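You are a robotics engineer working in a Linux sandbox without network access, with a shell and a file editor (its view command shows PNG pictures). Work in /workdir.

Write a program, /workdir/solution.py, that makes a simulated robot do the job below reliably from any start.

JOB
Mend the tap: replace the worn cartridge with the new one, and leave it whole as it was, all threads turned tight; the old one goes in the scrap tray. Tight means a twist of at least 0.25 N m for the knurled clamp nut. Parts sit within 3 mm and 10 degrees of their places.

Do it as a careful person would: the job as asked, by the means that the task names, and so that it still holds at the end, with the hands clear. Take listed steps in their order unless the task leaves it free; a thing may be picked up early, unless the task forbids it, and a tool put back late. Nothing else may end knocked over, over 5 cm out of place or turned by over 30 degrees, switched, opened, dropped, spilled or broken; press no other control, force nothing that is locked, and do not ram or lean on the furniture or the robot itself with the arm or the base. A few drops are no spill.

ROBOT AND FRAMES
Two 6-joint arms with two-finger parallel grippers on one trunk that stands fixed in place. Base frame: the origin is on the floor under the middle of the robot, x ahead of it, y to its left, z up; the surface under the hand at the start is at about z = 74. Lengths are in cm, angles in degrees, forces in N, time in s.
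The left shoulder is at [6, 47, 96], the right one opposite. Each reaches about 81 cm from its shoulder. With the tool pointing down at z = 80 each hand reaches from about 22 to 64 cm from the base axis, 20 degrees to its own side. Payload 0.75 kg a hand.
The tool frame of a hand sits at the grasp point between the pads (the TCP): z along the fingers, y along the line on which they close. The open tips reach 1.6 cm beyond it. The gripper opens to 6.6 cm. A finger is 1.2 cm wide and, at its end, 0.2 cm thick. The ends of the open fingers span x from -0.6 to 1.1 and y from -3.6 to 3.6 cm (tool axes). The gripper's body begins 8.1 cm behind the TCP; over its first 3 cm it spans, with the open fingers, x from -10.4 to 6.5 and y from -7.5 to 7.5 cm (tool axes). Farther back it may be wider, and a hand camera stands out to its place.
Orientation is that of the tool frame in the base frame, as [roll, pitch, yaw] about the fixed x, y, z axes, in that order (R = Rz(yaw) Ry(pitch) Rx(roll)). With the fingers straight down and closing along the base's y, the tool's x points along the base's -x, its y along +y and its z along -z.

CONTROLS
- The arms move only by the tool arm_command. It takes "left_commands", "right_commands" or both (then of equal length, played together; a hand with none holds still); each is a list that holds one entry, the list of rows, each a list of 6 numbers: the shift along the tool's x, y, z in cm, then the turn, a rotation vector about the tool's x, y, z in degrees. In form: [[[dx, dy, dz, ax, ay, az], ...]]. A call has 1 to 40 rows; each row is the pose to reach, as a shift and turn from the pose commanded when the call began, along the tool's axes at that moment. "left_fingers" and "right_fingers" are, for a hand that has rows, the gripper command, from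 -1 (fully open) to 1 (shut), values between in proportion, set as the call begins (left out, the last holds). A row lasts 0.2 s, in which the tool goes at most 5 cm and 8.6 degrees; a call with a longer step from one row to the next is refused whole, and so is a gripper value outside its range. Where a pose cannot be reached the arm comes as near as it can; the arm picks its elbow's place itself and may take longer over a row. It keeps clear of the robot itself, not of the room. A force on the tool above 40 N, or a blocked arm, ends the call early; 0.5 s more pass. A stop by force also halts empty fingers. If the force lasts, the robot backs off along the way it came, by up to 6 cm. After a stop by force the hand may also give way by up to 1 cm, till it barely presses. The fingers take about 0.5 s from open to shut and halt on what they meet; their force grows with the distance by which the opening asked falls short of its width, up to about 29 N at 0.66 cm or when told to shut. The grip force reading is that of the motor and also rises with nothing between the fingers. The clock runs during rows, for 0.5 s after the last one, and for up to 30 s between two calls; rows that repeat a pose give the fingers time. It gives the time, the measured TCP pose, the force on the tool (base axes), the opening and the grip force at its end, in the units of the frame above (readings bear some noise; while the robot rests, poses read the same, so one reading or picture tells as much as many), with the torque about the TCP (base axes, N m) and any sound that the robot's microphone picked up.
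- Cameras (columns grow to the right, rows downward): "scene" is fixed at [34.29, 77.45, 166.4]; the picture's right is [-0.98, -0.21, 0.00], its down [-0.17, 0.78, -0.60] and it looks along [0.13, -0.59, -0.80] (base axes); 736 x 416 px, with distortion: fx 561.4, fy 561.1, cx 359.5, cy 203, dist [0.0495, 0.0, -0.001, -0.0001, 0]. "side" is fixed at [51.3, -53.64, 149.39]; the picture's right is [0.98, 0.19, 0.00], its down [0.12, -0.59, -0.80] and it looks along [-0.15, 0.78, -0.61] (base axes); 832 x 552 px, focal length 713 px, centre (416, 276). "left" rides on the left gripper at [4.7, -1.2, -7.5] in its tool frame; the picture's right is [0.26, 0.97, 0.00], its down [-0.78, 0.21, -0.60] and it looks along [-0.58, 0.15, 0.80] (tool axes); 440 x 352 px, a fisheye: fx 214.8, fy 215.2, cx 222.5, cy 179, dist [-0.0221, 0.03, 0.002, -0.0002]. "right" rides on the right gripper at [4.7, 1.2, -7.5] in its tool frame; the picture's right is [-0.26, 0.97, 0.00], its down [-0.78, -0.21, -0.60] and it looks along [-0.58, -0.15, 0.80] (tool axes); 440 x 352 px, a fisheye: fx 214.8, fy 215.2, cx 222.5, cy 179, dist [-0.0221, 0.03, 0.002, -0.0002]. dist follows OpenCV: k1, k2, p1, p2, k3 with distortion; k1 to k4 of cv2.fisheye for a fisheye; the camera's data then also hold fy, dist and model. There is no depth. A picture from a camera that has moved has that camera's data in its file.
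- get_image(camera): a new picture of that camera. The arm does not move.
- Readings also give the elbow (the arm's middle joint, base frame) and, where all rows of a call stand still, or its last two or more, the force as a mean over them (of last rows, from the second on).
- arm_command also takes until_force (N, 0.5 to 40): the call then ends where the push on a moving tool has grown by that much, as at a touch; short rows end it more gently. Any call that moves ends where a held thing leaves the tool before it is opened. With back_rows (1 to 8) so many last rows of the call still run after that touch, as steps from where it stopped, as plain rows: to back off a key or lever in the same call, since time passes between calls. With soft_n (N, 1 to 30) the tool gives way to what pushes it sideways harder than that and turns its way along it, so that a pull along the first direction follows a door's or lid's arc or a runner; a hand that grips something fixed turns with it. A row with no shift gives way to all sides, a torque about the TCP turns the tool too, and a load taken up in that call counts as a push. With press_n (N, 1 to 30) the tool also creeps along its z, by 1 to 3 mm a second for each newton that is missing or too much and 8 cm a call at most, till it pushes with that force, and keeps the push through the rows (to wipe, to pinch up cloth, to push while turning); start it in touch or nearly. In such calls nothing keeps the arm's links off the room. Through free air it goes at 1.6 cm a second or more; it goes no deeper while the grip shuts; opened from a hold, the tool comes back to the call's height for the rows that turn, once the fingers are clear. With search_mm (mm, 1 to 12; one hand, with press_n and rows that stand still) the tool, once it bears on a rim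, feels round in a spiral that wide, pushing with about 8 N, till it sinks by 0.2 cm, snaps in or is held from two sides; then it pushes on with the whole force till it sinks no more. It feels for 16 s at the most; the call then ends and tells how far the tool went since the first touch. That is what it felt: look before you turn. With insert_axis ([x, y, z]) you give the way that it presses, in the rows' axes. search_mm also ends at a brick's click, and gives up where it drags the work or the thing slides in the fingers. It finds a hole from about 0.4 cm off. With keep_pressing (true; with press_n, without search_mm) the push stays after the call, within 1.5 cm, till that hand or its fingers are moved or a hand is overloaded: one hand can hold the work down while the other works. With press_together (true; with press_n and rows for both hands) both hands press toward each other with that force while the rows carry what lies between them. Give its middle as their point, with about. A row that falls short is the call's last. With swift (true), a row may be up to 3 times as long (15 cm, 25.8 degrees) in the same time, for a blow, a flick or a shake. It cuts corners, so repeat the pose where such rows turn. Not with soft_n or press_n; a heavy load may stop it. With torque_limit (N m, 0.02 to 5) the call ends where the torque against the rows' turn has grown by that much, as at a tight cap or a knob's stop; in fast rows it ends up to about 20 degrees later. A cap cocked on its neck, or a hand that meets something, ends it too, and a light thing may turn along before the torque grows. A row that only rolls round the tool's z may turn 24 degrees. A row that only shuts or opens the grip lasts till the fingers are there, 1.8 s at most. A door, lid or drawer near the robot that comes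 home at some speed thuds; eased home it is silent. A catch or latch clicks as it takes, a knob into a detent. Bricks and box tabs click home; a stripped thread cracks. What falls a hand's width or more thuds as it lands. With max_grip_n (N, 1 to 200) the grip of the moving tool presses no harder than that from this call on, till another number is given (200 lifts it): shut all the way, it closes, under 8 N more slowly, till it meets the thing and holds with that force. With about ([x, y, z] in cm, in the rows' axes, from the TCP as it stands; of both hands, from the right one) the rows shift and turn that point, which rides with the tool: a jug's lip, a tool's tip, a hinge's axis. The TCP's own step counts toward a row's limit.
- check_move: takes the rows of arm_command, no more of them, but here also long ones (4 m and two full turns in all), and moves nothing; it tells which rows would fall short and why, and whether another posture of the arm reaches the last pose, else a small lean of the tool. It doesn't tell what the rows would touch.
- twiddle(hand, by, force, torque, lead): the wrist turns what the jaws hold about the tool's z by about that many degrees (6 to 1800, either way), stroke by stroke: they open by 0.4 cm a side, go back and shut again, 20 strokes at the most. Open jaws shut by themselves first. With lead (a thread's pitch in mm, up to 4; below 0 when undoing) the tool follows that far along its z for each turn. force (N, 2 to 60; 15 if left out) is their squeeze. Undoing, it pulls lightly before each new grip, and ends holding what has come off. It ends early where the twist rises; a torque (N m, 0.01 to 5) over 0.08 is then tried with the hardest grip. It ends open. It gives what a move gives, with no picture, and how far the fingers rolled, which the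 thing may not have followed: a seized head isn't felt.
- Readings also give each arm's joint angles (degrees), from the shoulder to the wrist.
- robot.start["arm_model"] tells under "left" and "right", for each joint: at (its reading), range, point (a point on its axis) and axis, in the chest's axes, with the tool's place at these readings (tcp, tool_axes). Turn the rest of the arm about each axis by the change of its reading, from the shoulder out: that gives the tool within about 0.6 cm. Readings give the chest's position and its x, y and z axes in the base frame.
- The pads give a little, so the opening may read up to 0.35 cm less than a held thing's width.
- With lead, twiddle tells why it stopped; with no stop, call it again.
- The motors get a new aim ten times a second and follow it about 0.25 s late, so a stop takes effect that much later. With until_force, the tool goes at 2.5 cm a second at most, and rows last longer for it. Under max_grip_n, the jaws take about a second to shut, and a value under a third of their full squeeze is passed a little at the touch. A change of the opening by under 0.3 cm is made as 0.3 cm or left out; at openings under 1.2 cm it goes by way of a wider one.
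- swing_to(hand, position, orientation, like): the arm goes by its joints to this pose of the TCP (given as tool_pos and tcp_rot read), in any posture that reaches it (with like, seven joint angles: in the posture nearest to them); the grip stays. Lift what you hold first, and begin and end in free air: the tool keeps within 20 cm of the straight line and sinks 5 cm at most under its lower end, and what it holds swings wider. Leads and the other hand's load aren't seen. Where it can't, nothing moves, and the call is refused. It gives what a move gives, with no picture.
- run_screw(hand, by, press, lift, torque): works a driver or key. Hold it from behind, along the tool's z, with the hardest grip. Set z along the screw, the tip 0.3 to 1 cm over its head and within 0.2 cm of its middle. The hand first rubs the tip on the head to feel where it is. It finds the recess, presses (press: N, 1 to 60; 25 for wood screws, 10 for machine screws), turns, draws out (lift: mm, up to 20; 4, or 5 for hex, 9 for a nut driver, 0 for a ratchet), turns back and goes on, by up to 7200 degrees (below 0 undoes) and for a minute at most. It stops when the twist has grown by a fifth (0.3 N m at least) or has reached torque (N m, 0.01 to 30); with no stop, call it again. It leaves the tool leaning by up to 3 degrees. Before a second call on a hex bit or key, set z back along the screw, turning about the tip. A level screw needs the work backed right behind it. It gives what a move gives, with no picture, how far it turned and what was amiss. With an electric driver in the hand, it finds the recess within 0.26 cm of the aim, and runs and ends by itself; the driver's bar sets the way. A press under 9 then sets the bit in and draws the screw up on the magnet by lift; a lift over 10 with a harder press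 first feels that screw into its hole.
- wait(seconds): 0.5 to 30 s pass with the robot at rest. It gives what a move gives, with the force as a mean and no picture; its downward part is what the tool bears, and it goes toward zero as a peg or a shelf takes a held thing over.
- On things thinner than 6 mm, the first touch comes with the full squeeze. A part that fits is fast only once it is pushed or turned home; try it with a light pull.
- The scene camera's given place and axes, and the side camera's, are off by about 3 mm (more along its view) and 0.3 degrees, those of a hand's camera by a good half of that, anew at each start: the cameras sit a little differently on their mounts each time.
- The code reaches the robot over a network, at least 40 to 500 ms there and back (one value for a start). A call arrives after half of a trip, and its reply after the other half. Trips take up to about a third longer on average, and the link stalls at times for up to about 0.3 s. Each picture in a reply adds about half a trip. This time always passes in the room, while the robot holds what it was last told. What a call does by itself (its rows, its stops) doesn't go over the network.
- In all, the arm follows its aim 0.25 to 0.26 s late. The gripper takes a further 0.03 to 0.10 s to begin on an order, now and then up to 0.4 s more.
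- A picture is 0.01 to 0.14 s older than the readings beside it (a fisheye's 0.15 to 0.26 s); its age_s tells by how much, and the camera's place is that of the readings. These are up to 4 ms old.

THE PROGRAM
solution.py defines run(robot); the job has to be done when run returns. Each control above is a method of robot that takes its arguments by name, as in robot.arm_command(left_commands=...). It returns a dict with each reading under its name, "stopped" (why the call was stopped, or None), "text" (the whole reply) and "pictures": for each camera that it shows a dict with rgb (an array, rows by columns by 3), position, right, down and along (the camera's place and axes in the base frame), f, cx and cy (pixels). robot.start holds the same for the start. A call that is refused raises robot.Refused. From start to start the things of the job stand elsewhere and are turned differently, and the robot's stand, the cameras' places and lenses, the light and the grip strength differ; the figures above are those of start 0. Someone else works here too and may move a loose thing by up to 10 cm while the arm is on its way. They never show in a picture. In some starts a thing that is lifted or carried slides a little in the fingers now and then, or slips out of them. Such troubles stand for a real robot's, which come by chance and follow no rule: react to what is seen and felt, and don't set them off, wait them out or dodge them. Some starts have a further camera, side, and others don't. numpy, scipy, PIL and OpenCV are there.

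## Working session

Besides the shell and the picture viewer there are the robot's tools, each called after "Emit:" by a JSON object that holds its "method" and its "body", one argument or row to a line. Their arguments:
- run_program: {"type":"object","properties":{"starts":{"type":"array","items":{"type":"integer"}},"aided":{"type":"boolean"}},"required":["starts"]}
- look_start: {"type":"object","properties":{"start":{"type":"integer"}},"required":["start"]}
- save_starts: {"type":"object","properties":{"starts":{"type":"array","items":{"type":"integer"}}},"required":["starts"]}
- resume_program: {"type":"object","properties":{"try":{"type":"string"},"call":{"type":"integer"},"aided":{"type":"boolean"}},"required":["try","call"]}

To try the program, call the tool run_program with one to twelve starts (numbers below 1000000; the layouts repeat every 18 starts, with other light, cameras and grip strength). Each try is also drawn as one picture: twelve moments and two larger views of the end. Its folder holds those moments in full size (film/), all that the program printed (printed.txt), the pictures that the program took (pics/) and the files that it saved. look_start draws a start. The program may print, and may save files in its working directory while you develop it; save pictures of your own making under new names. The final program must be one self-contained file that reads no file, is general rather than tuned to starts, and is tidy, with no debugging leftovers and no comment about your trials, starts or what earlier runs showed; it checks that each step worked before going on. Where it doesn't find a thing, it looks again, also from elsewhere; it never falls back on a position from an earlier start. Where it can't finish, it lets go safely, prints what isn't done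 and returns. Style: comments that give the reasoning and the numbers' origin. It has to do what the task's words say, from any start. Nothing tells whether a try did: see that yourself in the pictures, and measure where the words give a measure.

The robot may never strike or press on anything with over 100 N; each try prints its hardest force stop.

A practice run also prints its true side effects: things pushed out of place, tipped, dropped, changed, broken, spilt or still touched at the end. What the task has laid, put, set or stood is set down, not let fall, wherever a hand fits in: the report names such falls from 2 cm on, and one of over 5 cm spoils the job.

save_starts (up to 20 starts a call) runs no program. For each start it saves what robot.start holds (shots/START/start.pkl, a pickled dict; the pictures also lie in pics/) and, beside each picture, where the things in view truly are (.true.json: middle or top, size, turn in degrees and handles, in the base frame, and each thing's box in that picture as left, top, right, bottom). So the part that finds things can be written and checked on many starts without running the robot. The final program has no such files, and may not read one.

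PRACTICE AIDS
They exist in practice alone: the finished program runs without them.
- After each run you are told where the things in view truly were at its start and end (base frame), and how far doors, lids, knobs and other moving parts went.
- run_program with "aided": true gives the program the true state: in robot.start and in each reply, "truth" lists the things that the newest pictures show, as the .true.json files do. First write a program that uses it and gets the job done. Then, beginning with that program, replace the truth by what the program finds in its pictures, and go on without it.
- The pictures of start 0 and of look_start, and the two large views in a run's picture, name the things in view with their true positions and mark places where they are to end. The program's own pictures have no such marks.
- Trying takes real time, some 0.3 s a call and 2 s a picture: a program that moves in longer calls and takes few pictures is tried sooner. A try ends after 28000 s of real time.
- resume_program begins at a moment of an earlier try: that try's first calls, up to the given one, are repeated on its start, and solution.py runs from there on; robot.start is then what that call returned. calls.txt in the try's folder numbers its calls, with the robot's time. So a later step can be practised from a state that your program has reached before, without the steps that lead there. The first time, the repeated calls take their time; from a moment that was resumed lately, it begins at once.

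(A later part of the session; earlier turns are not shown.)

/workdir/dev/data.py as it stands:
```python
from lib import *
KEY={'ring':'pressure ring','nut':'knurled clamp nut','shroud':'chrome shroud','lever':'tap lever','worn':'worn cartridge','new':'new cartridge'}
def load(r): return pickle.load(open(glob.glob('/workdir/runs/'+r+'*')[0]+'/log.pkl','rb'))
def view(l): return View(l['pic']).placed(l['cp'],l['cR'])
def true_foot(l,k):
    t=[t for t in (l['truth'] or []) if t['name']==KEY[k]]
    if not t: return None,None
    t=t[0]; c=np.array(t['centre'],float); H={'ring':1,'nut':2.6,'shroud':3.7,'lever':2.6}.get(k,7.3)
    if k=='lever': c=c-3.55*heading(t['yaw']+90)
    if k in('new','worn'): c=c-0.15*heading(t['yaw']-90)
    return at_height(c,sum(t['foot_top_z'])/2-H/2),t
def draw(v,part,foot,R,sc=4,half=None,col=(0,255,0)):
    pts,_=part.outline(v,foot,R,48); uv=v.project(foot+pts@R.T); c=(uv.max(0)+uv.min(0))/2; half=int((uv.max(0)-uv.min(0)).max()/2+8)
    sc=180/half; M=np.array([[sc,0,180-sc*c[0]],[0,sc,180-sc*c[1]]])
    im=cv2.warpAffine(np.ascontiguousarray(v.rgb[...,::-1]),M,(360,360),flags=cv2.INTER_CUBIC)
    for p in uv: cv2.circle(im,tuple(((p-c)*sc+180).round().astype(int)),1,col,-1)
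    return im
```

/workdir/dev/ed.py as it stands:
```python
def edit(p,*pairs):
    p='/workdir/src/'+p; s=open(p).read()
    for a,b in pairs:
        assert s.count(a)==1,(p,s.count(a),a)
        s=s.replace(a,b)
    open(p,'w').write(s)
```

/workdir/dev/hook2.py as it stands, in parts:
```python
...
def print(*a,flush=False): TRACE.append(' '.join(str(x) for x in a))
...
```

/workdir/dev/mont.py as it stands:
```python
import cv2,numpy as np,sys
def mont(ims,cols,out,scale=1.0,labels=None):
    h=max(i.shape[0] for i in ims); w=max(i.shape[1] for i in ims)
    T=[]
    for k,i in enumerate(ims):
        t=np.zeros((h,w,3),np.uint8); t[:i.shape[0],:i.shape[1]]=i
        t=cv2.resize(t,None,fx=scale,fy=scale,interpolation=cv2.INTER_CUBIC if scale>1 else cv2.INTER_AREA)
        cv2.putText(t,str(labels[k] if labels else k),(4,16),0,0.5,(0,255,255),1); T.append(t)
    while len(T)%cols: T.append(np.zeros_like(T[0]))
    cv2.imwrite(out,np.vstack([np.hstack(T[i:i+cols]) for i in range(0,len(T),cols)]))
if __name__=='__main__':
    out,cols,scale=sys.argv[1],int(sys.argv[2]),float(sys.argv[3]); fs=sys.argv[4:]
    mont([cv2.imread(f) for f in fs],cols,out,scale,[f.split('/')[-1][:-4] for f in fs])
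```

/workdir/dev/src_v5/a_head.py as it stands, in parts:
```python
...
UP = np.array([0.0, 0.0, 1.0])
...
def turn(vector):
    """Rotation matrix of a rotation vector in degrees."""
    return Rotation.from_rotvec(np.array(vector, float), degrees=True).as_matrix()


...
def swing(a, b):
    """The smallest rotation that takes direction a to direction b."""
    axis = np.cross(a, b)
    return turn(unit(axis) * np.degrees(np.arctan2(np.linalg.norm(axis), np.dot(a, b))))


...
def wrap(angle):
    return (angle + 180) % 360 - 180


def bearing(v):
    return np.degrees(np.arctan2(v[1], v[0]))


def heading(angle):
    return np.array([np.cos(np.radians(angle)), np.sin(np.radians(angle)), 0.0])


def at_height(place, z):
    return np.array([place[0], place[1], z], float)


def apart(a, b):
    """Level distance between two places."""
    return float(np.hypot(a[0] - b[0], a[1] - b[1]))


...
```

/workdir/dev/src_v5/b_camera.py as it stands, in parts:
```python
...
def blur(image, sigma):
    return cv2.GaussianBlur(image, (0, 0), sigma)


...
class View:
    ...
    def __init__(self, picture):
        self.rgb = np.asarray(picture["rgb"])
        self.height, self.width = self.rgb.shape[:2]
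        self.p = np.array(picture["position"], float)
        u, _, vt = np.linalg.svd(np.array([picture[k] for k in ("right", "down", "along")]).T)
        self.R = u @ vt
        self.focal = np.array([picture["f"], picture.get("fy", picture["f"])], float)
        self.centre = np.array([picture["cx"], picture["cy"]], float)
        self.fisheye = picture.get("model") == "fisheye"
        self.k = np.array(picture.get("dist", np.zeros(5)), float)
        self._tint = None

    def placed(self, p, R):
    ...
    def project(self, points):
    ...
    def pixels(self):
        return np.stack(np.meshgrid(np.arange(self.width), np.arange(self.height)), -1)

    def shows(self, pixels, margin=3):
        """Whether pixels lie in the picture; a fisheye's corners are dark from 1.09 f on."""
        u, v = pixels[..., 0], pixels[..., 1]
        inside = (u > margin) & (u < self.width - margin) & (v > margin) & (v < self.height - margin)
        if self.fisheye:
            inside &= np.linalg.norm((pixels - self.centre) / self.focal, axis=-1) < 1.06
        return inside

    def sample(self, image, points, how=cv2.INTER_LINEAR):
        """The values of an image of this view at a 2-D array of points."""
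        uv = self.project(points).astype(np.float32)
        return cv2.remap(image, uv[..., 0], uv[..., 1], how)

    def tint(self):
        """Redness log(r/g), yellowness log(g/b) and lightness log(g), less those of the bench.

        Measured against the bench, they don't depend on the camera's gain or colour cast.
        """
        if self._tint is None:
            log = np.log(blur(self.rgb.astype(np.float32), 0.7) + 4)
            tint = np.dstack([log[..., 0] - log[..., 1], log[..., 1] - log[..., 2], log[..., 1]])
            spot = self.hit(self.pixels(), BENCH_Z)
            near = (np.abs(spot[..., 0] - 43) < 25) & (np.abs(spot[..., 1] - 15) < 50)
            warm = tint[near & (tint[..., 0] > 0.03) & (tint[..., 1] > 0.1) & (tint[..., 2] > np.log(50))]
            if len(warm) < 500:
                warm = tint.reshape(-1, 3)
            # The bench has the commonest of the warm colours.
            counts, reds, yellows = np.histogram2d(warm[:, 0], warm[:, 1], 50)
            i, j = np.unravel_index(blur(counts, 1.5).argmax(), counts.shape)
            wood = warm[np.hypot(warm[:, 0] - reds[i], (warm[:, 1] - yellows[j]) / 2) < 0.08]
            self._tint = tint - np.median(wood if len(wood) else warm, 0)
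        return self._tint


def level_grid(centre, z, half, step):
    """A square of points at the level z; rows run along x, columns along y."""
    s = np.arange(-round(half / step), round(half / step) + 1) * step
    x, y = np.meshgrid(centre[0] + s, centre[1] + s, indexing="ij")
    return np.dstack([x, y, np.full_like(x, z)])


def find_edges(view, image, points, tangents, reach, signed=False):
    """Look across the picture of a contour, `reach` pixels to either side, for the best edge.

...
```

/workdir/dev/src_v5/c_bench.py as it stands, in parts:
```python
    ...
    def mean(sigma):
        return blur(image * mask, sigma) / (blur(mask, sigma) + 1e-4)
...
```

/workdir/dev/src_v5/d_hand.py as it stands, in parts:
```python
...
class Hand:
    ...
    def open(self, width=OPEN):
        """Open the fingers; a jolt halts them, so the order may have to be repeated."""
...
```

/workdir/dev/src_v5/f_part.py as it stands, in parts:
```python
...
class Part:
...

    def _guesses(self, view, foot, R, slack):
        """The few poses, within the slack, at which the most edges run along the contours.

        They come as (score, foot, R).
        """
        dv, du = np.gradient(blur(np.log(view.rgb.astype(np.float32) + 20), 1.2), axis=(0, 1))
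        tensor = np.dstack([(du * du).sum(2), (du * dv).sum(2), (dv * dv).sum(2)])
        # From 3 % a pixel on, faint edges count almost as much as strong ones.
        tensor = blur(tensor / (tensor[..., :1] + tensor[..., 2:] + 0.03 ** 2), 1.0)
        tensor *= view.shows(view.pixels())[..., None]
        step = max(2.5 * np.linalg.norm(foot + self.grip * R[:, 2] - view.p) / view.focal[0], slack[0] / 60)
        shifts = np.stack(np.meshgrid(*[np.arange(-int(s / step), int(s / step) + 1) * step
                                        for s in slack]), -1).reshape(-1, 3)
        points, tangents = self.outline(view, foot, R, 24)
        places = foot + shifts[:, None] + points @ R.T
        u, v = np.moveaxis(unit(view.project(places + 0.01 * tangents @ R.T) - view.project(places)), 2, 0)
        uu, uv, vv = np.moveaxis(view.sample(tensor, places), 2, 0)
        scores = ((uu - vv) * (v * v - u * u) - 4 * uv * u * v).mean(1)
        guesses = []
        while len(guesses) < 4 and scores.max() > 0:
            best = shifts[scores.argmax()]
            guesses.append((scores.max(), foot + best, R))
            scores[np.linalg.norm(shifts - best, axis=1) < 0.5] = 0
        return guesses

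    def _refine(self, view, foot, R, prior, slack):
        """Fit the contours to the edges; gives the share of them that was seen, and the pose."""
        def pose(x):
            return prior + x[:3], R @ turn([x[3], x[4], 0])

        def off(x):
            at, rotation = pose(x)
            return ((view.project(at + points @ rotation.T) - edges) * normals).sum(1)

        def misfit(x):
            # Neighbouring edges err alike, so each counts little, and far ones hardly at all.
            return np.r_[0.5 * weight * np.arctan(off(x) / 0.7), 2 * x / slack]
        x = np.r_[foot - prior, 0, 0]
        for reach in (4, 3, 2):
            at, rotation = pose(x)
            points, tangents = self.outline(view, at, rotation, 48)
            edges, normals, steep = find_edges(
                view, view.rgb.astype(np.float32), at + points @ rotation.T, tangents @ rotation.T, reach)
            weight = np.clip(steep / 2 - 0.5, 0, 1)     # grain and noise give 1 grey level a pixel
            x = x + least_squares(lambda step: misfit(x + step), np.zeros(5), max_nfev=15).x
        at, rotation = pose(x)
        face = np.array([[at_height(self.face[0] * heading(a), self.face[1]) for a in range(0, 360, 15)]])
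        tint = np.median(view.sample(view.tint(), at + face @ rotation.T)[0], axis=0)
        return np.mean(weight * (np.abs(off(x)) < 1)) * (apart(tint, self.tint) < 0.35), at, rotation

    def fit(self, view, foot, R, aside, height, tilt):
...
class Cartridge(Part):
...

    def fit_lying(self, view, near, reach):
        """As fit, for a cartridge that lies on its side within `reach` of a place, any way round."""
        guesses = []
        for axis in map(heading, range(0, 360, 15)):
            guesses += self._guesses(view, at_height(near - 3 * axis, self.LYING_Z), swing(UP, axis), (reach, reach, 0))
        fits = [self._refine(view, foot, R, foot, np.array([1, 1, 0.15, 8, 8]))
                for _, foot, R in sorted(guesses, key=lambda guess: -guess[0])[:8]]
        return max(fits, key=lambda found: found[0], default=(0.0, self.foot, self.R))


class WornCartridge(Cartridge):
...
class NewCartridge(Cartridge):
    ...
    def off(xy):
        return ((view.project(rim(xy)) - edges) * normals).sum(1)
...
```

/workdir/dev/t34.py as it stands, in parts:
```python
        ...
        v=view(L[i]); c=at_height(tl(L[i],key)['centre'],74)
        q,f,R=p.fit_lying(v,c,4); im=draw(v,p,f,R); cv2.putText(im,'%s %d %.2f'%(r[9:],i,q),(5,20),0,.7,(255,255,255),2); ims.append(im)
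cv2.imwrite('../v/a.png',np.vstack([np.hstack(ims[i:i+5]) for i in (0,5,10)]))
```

View /workdir/v/a.png

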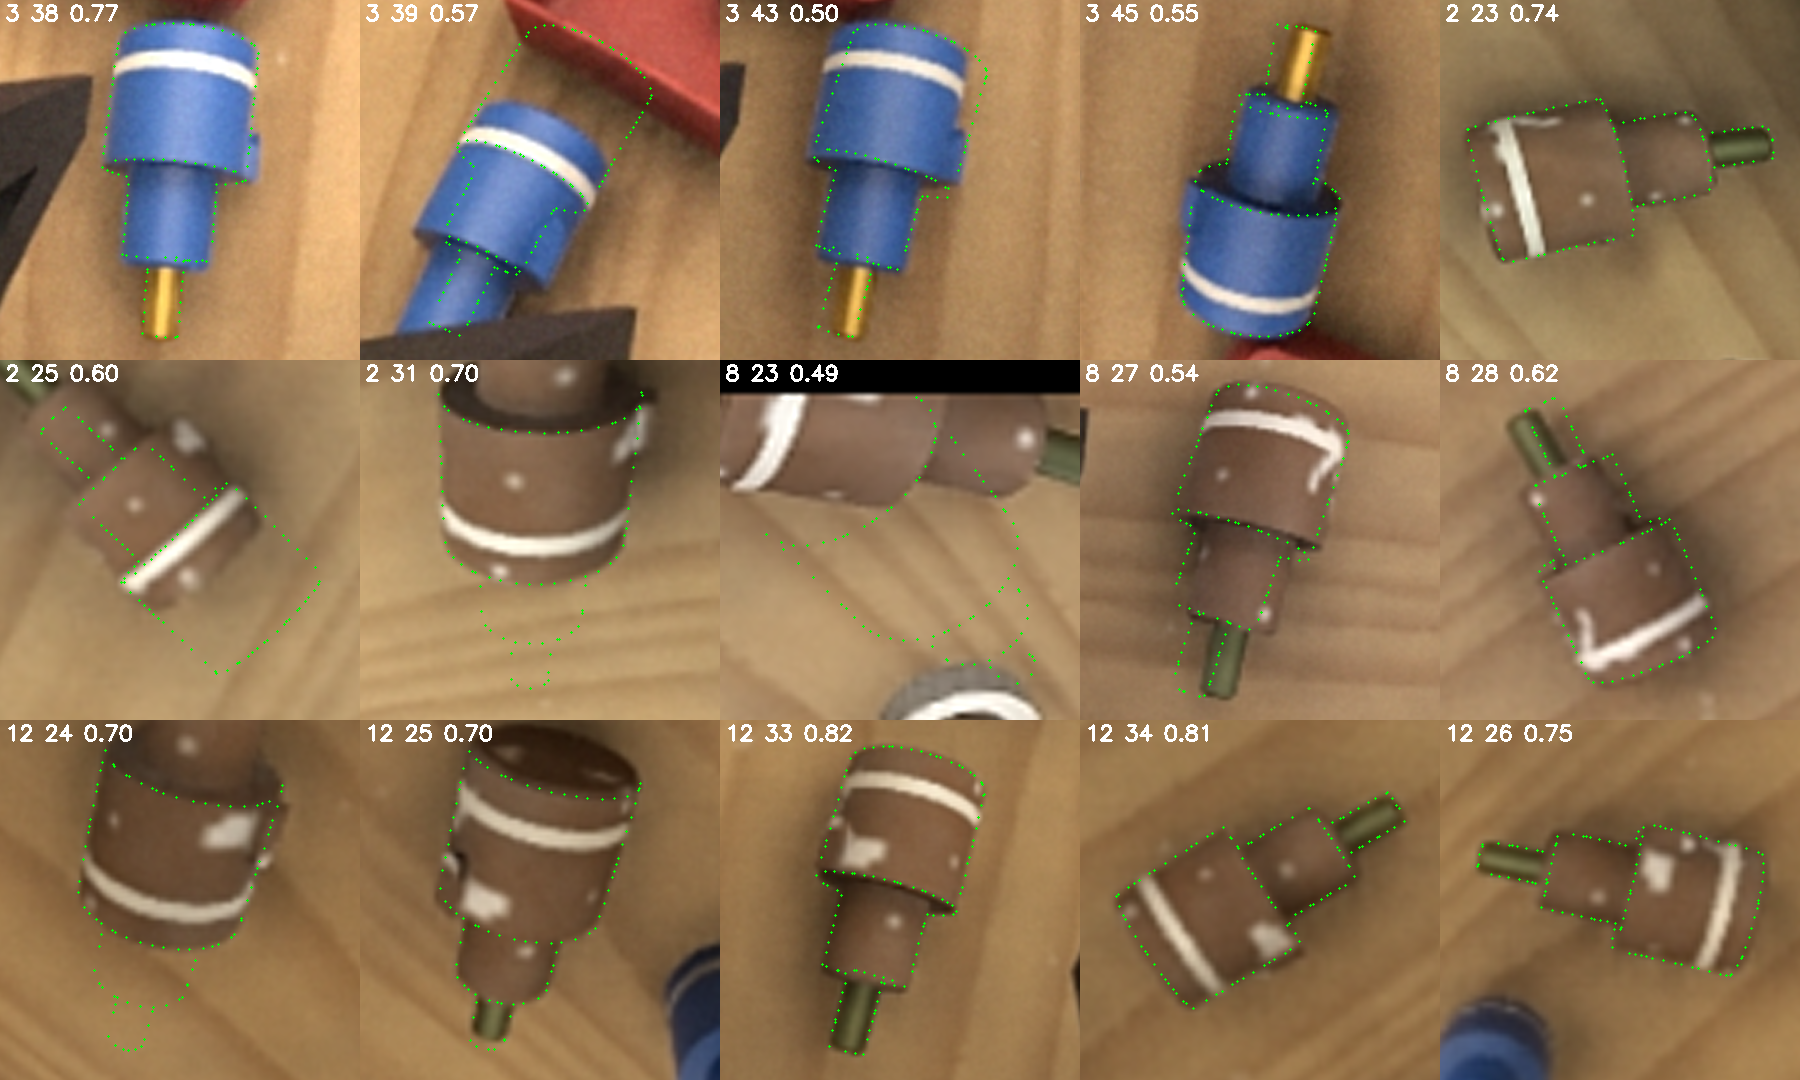

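```bash
cd /workdir/dev && cat lib.py ed.py && cat > t35.py <<'E'
from data import *
import sys
S=[]
for d in sorted(glob.glob('../runs/028_start39')+glob.glob('../runs/029_*')+glob.glob('../runs/03[012]_*')):
    try: L=pickle.load(open(d+'/log.pkl','rb'))
    except Exception as e: print(d,'no log'); continue
    for i,l in enumerate(L):
        if 'pic' not in l or 'cp' not in l: continue
        v=view(l)
        if not v.fisheye: continue
        for key in ('worn','new'):
            t=[t for t in (l['truth'] or []) if t['name']==KEY[key]]
            if not t: continue
            t=t[0]; lo,hi=t['foot_top_z']; c=np.array(t['centre'],float)
            if lo>74.8: continue
            c=at_height(c,(lo+hi)/2)
            if not v.shows(v.project(c),40) or np.linalg.norm(c-v.p)>36: continue
            S.append((d[8:],i,key,hi-lo<5,c,t['yaw'],dict(pic=l['pic'],cp=l['cp'],cR=l['cR'])))
print(len(S),sum(s[3] for s in S))
pickle.dump(S,open('lying.pkl','wb'))
print([ (s[0],s[1],s[2]) for s in S if s[3]])
E
python3 t35.py
```

```text
import glob,pickle,json,time,sys
exec(''.join(open(f).read() for f in sorted(glob.glob('/workdir/src/*.py'))))
np.set_printoptions(precision=2, suppress=True, linewidth=160)
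from mont import mont
def start(s): return pickle.load(open(f'/workdir/shots/{s}/start.pkl','rb'))
def truth(s):
    o={}
    for f in glob.glob(f'/workdir/shots/{s}/pics/*.true.json'):
        for t in json.load(open(f))['things']: o[t['name']]=t
    return o
def edit(p,*pairs):
    p='/workdir/src/'+p; s=open(p).read()
    for a,b in pairs:
        assert s.count(a)==1,(p,s.count(a),a)
        s=s.replace(a,b)
    open(p,'w').write(s)
394 40
[('029_start2', 7, 'new'), ('029_start2', 8, 'new'), ('029_start2', 9, 'new'), ('029_start2', 10, 'new'), ('029_start2', 11, 'new'), ('029_start2', 12, 'new'), ('031_start5', 8, 'new'), ('031_start5', 9, 'new'), ('031_start5', 10, 'new'), ('031_start5', 11, 'new'), ('031_start5', 12, 'new'), ('032_start2', 23, 'worn'), ('032_start2', 24, 'worn'), ('032_start2', 25, 'worn'), ('032_start2', 27, 'worn'), ('032_start2', 30, 'worn'), ('032_start2', 32, 'worn'), ('032_start2', 33, 'worn'), ('032_start2', 34, 'worn'), ('032_start2', 36, 'worn'), ('032_start3', 26, 'worn'), ('032_start3', 27, 'worn'), ('032_start3', 36, 'new'), ('032_start3', 37, 'new'), ('032_start3', 38, 'new'), ('032_start3', 39, 'new'), ('032_start3', 40, 'new'), ('032_start3', 41, 'new'), ('032_start3', 42, 'new'), ('032_start3', 43, 'new'), ('032_start3', 44, 'new'), ('032_start3', 45, 'new'), ('032_start3', 46, 'new'), ('032_start3', 47, 'new'), ('032_start3', 48, 'new'), ('032_start3', 49, 'new'), ('032_start3', 50, 'new'), ('032_start3', 51, 'new'), ('032_start3', 52, 'new'), ('032_start3', 53, 'new')]
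```

```bash
cd /workdir/dev && cat > t36.py <<'E'
from data import *
for r,key,idx in (('032_start3','new',(38,)),('032_start2','worn',(23,26,31)),('032_start8','worn',(23,27,28)),('032_start12','worn',(24,25,33,34,26)),('028_start39','new',(34,35,36))):
    L=load(r)
    for i in idx:
        t=[t for t in L[i]['truth'] if t['name']==KEY[key]]
        print(r,i,t and {k:v for k,v in t[0].items() if k!='name'})
E
python3 t36.py
```

```text
032_start3 38 {'centre': [38.9, 6.1, 75.7], 'size': [3.5, 3.8, 7.3], 'yaw': 179.0, 'tilt': 90, 'foot_top_z': [73.6, 77.8]}
032_start2 23 {'centre': [23.6, 12.6, 75.7], 'size': [3.5, 3.8, 7.3], 'yaw': -111.0, 'tilt': 90, 'foot_top_z': [73.7, 77.7]}
032_start2 26 {'centre': [23.6, 12.6, 75.7], 'size': [3.5, 3.8, 7.3], 'yaw': -111.0, 'tilt': 90, 'foot_top_z': [73.7, 77.7]}
032_start2 31 {'centre': [23.6, 12.6, 75.7], 'size': [3.5, 3.8, 7.3], 'yaw': -111.0, 'tilt': 90, 'foot_top_z': [73.7, 77.7]}
032_start8 23 {'centre': [29.3, 13.1, 75.6], 'size': [3.5, 3.8, 7.3], 'yaw': -145.0, 'tilt': 90, 'foot_top_z': [73.1, 78.2]}
032_start8 27 {'centre': [32.2, 10.9, 75.6], 'size': [3.5, 3.8, 7.3], 'yaw': -98.0, 'tilt': 90, 'foot_top_z': [73.1, 78.2]}
032_start8 28 {'centre': [32.2, 10.9, 75.6], 'size': [3.5, 3.8, 7.3], 'yaw': -98.0, 'tilt': 90, 'foot_top_z': [73.1, 78.2]}
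032_start12 24 {'centre': [34.1, 5.5, 75.8], 'size': [3.5, 3.8, 7.3], 'yaw': 125.0, 'tilt': 90, 'foot_top_z': [73.3, 78.4]}
032_start12 25 {'centre': [34.1, 5.5, 75.8], 'size': [3.5, 3.8, 7.3], 'yaw': 125.0, 'tilt': 90, 'foot_top_z': [73.3, 78.4]}
032_start12 33 {'centre': [38.5, 8.7, 75.8], 'size': [3.5, 3.8, 7.3], 'yaw': -5.0, 'tilt': 90, 'foot_top_z': [73.3, 78.3]}
032_start12 34 {'centre': [38.5, 8.7, 75.8], 'size': [3.5, 3.8, 7.3], 'yaw': -5.0, 'tilt': 90, 'foot_top_z': [73.3, 78.3]}
032_start12 26 {'centre': [34.1, 5.5, 75.8], 'size': [3.5, 3.8, 7.3], 'yaw': 125.0, 'tilt': 90, 'foot_top_z': [73.3, 78.4]}
028_start39 34 {'centre': [25.9, 2.2, 75.6], 'size': [3.5, 3.8, 7.3], 'yaw': -13.0, 'tilt': 90, 'foot_top_z': [73.1, 78.2]}
028_start39 35 {'centre': [25.9, 2.2, 75.6], 'size': [3.5, 3.8, 7.3], 'yaw': -13.0, 'tilt': 90, 'foot_top_z': [73.1, 78.2]}
028_start39 36 {'centre': [25.9, 2.2, 75.6], 'size': [3.5, 3.8, 7.3], 'yaw': -13.0, 'tilt': 90, 'foot_top_z': [73.1, 78.2]}
```

```bash
cd /workdir/dev && sed -i "s/hi-lo<5,c/t.get('tilt',0)>60,c/; s/^print(\[ (s.*//" t35.py && python3 t35.py && python3 - <<'E'
from ed import edit
edit('b_camera.py',
("        self._tint = None\n","        self._tint = self._slopes = None\n"),
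("""        return self._tint

""","""        return self._tint

    def slopes(self):
        \"\"\"The structure tensor (uu, uv, vv); from 3 % a pixel on, faint edges count as strong ones do.\"\"\"
        if self._slopes is None:
            dv, du = np.gradient(blur(np.log(self.rgb.astype(np.float32) + 20), 1.2), axis=(0, 1))
            tensor = np.dstack([(du * du).sum(2), (du * dv).sum(2), (dv * dv).sum(2)])
            tensor = blur(tensor / (tensor[..., :1] + tensor[..., 2:] + 0.03 ** 2), 1.0)
            self._slopes = tensor * self.shows(self.pixels())[..., None]
        return self._slopes

"""))
edit('f_part.py',
("""        dv, du = np.gradient(blur(np.log(view.rgb.astype(np.float32) + 20), 1.2), axis=(0, 1))
        tensor = np.dstack([(du * du).sum(2), (du * dv).sum(2), (dv * dv).sum(2)])
        # From 3 % a pixel on, faint edges count almost as much as strong ones.
        tensor = blur(tensor / (tensor[..., :1] + tensor[..., 2:] + 0.03 ** 2), 1.0)
        tensor *= view.shows(view.pixels())[..., None]
""",""),
("view.sample(tensor, places)","view.sample(view.slopes(), places)"),
("        scores = ((uu - vv) * (v * v - u * u) - 4 * uv * u * v).mean(1)\n",
 "        scores = ((uu - vv) * (v * v - u * u) - 4 * uv * u * v).mean(1) * self.marks(view, foot + shifts, R)\n"),
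("""    def _guesses(self, view, foot, R, slack):
        \"\"\"The few poses""","""    def marks(self, view, feet, R):
        \"\"\"How well (0 to 1) the part's markings show, for each of some places of its foot.\"\"\"
        return np.ones(len(feet))

    def _guesses(self, view, foot, R, slack):
        \"\"\"The few poses"""),
("""        return np.mean(weight * (np.abs(off(x)) < 1)) * (apart(tint, self.tint) < 0.35), at, rotation
""","""        seen = np.mean(weight * (np.abs(off(x)) < 1)) * self.marks(view, at[None], rotation)[0]
        return seen * (apart(tint, self.tint) < 0.35), at, rotation
"""),
("""    def fit_lying(self, view, near, reach):
        \"\"\"As fit, for a cartridge that lies on its side within `reach` of a place, any way round.\"\"\"
        guesses = []
        for axis in map(heading, range(0, 360, 15)):
            guesses += self._guesses(view, at_height(near - 3 * axis, self.LYING_Z), swing(UP, axis), (reach, reach, 0))
        fits = [self._refine(view, foot, R, foot, np.array([1, 1, 0.15, 8, 8]))
                for _, foot, R in sorted(guesses, key=lambda guess: -guess[0])[:8]]
        return max(fits, key=lambda found: found[0], default=(0.0, self.foot, self.R))
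""","""    def marks(self, view, feet, R):
        \"\"\"Lying, it shows a white band 0.9 cm from its foot, much paler than the body on either side.\"\"\"
        if R[2, 2] > 0.5:
            return super().marks(view, feet, R)
        arc = [1.75 * turn(a * R[:, 2]) @ UP for a in range(-45, 46, 15)]
        paleness = view.tint()[..., 2] - view.tint()[..., 1] * self.tint[1] / abs(self.tint[1]) * 0
        below, band, above = [view.sample(paleness, feet[:, None] + z * R[:, 2] + arc) for z in (0.4, 0.9, 1.5)]
        return np.clip((band - np.maximum(below, above)).mean(1) / 0.2, 0, 1)

    def fit_lying(self, view, near, reach):
        \"\"\"As fit, for a cartridge that lies on its side within `reach` of a place, any way round.\"\"\"
        def best(count, middles, angles, slack):
            guesses = [guess for middle, base in middles for axis in map(heading, base + np.array(angles))
                       for guess in self._guesses(view, at_height(middle - 3 * axis, self.LYING_Z),
                                                  swing(UP, axis), (slack, slack, 0))]
            return sorted(guesses, key=lambda guess: -guess[0])[:count]
        rough = best(6, [(near, 0)], range(0, 360, 15), reach)
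        fine = best(3, [(foot + 3 * R[:, 2], bearing(R[:, 2])) for _, foot, R in rough], range(-12, 13, 3), 0.7)
        fits = [self._refine(view, foot, R, foot, np.array([1, 1, 0.15, 8, 8])) for _, foot, R in fine]
        return max(fits, key=lambda found: found[0], default=(0.0, self.foot, self.R))
"""))
E
cat > t37.py <<'E'
from data import *
import sys
S=pickle.load(open('lying.pkl','rb')); rng=np.random.default_rng(0); ims=[]; ok=0; n=0
reach=float(sys.argv[1]); neg=len(sys.argv)>2
for k,(r,i,key,ly,c,yaw,l) in enumerate(S):
    if ly==neg or (neg and k%3): continue
    p=NewCartridge() if key=='new' else WornCartridge(); p.foot=np.zeros(3); v=view(l)
    near=at_height(c,74)+np.r_[rng.uniform(-.7,.7,2)*reach,0]; t=time.time()
    q,f,R=p.fit_lying(v,near,reach); dt=time.time()-t
    e=apart(f+3.65*R[:,2],c); da=abs(wrap(2*(bearing(R[:,2])-yaw-90))/2)
    good=e<0.8 and da<5; n+=1; ok+=good and q>0.6
    if (not neg and (not good or q<0.65)) or (neg and q>0.4):
        print(r,i,key,'q %.2f e %.1f da %.0f d %.0f %.1fs'%(q,e,da,np.linalg.norm(c-v.p),dt))
        if q==0: f=c; R=swing(UP,heading(yaw+90))
        im=draw(v,p,f,R); cv2.putText(im,'%s %d %.2f'%(r[2:],i,q),(5,20),0,.7,(255,255,255),2); ims.append(im)
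print(ok,n)
ims=ims[:20]
while len(ims)%5: ims.append(np.zeros((360,360,3),np.uint8))
if ims: cv2.imwrite('../v/a.png' if not neg else '../v/b.png',cv2.resize(np.vstack([np.hstack(ims[i:i+5]) for i in range(0,len(ims),5)]),None,fx=.8,fy=.8))
E
python3 t37.py 5
```

```text
394 109
028_start39 39 new q 0.00 e 0.3 da 1 d 32 0.7s
028_start39 40 new q 0.00 e 4.1 da 83 d 36 0.7s
031_start13 8 new q 0.72 e 1.0 da 3 d 22 0.9s
031_start13 9 new q 0.00 e 1.1 da 9 d 32 0.8s
031_start13 10 new q 0.81 e 1.0 da 2 d 32 0.7s
031_start13 11 new q 0.80 e 1.1 da 0 d 16 1.3s
031_start13 12 new q 0.86 e 1.1 da 0 d 15 1.4s
031_start13 13 new q 0.83 e 0.9 da 0 d 17 1.1s
031_start13 14 new q 0.82 e 0.9 da 0 d 16 1.2s
031_start3 8 new q 0.72 e 1.0 da 0 d 30 0.7s
031_start8 9 new q 0.84 e 1.2 da 1 d 16 1.1s
031_start8 10 new q 0.78 e 1.2 da 1 d 16 1.2s
031_start8 11 new q 0.83 e 1.4 da 0 d 17 1.1s
031_start8 12 new q 0.85 e 1.4 da 0 d 16 1.2s
032_start12 36 worn q 0.06 e 11.1 da 68 d 35 0.7s
032_start12 37 worn q 0.33 e 0.2 da 3 d 31 0.7s
032_start12 51 worn q 0.42 e 2.7 da 25 d 33 0.7s
032_start12 52 worn q 0.19 e 0.3 da 1 d 32 0.7s
032_start2 27 worn q 0.30 e 2.2 da 7 d 32 0.8s
032_start2 30 worn q 0.44 e 1.6 da 8 d 33 0.7s
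032_start2 32 worn q 0.63 e 0.3 da 1 d 15 1.4s
032_start2 34 worn q 0.73 e 0.6 da 5 d 28 0.8s
032_start2 36 worn q 0.00 e 3.7 da 1 d 33 0.7s
032_start3 24 worn q 0.75 e 1.0 da 0 d 16 1.3s
032_start3 25 worn q 0.78 e 1.0 da 0 d 15 1.3s
032_start3 26 worn q 0.87 e 1.2 da 0 d 16 1.3s
032_start3 27 worn q 0.85 e 1.2 da 0 d 16 1.2s
032_start3 36 new q 0.79 e 1.0 da 0 d 16 1.4s
032_start3 37 new q 0.77 e 1.0 da 0 d 16 1.3s
032_start3 38 new q 0.77 e 1.1 da 1 d 16 1.3s
032_start3 39 new q 0.00 e 1.1 da 0 d 18 1.2s
032_start3 40 new q 0.84 e 1.1 da 2 d 30 0.7s
032_start3 41 new q 0.76 e 1.1 da 1 d 16 1.1s
032_start3 42 new q 0.72 e 1.1 da 1 d 16 1.2s
032_start3 43 new q 0.78 e 1.1 da 1 d 16 1.2s
032_start3 44 new q 0.76 e 1.1 da 1 d 29 0.7s
032_start3 45 new q 0.79 e 1.1 da 0 d 16 1.2s
032_start3 46 new q 0.78 e 1.1 da 0 d 28 0.7s
032_start3 47 new q 0.81 e 1.1 da 0 d 16 1.3s
032_start3 48 new q 0.78 e 1.1 da 1 d 28 0.7s
032_start3 49 new q 0.76 e 1.1 da 0 d 16 1.2s
032_start3 50 new q 0.75 e 1.1 da 0 d 16 1.2s
032_start3 51 new q 0.79 e 1.1 da 1 d 28 0.7s
032_start3 52 new q 0.76 e 1.1 da 0 d 16 1.1s
032_start3 53 new q 0.74 e 1.1 da 0 d 28 0.7s
032_start8 24 worn q 0.81 e 1.3 da 0 d 28 0.8s
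032_start8 25 worn q 0.76 e 1.3 da 0 d 16 1.3s
032_start8 26 worn q 0.77 e 1.2 da 0 d 16 1.2s
032_start8 27 worn q 0.73 e 1.2 da 0 d 16 1.2s
032_start8 28 worn q 0.61 e 1.9 da 2 d 28 0.7s
032_start8 30 worn q 0.78 e 1.2 da 0 d 28 0.8s
032_start8 31 worn q 0.76 e 1.2 da 1 d 28 0.8s
032_start8 33 worn q 0.04 e 4.1 da 32 d 32 0.7s
57 109
```

```bash
cd /workdir/dev && sed -i 's/good=e<0.8/good=e<1.5/' t37.py && python3 t37.py 5
```

```text
028_start39 39 new q 0.00 e 0.3 da 1 d 32 0.7s
028_start39 40 new q 0.00 e 4.1 da 83 d 36 0.7s
031_start13 9 new q 0.00 e 1.1 da 9 d 32 0.7s
032_start12 36 worn q 0.06 e 11.1 da 68 d 35 0.7s
032_start12 37 worn q 0.33 e 0.2 da 3 d 31 0.7s
032_start12 51 worn q 0.42 e 2.7 da 25 d 33 0.7s
032_start12 52 worn q 0.19 e 0.3 da 1 d 32 0.7s
032_start2 27 worn q 0.30 e 2.2 da 7 d 32 0.7s
032_start2 30 worn q 0.44 e 1.6 da 8 d 33 0.7s
032_start2 32 worn q 0.63 e 0.3 da 1 d 15 1.3s
032_start2 34 worn q 0.73 e 0.6 da 5 d 28 0.7s
032_start2 36 worn q 0.00 e 3.7 da 1 d 33 0.7s
032_start3 39 new q 0.00 e 1.1 da 0 d 18 1.2s
032_start8 28 worn q 0.61 e 1.9 da 2 d 28 0.7s
032_start8 33 worn q 0.04 e 4.1 da 32 d 32 0.7s
95 109
```

View /workdir/v/a.png

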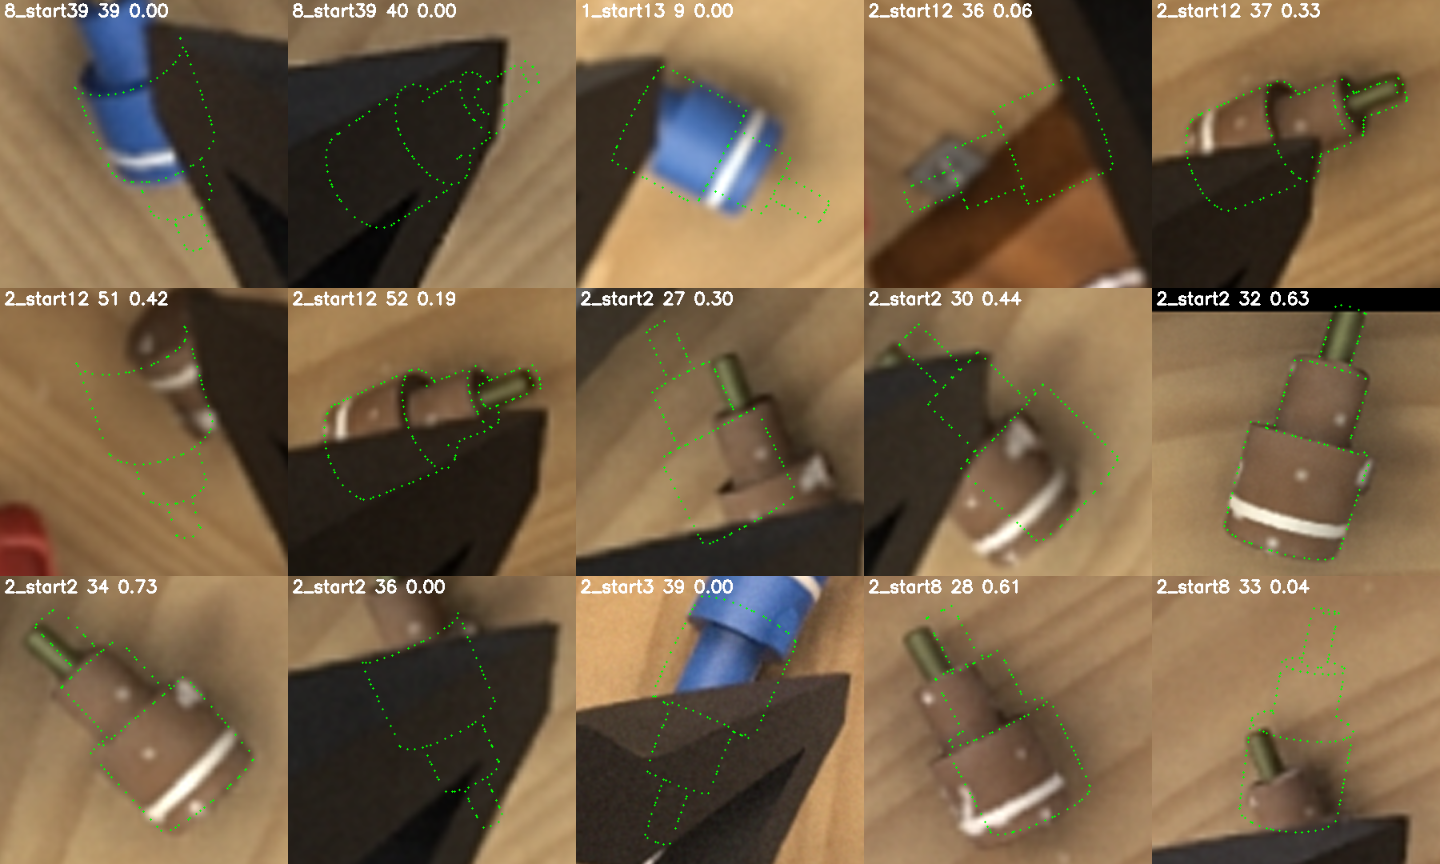

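```bash
cd /workdir/dev && (python3 t37.py 14 > /tmp/p.txt &  python3 t37.py 5 neg > /tmp/n.txt; wait; cat /tmp/p.txt; echo; cat /tmp/n.txt)
```

```text
028_start39 39 new q 0.00 e 0.3 da 1 d 32 1.7s
028_start39 40 new q 0.00 e 4.4 da 89 d 36 1.9s
031_start13 9 new q 0.00 e 1.0 da 2 d 32 1.6s
032_start12 36 worn q 0.08 e 19.4 da 86 d 35 1.1s
032_start12 37 worn q 0.35 e 1.1 da 16 d 31 2.1s
032_start12 40 worn q 0.64 e 0.3 da 0 d 30 2.0s
032_start12 42 worn q 0.65 e 0.3 da 0 d 30 1.8s
032_start12 51 worn q 0.39 e 2.7 da 34 d 33 1.8s
032_start12 52 worn q 0.15 e 0.3 da 1 d 32 1.7s
032_start2 27 worn q 0.21 e 2.0 da 5 d 32 1.6s
032_start2 30 worn q 0.47 e 0.8 da 8 d 33 1.7s
032_start2 32 worn q 0.61 e 0.3 da 1 d 15 4.1s
032_start2 34 worn q 0.75 e 0.6 da 5 d 28 2.2s
032_start2 36 worn q 0.46 e 20.0 da 36 d 33 1.5s
032_start3 39 new q 0.00 e 1.1 da 0 d 18 4.2s
032_start8 33 worn q 0.41 e 12.2 da 61 d 32 1.6s
96 109

0 95
```

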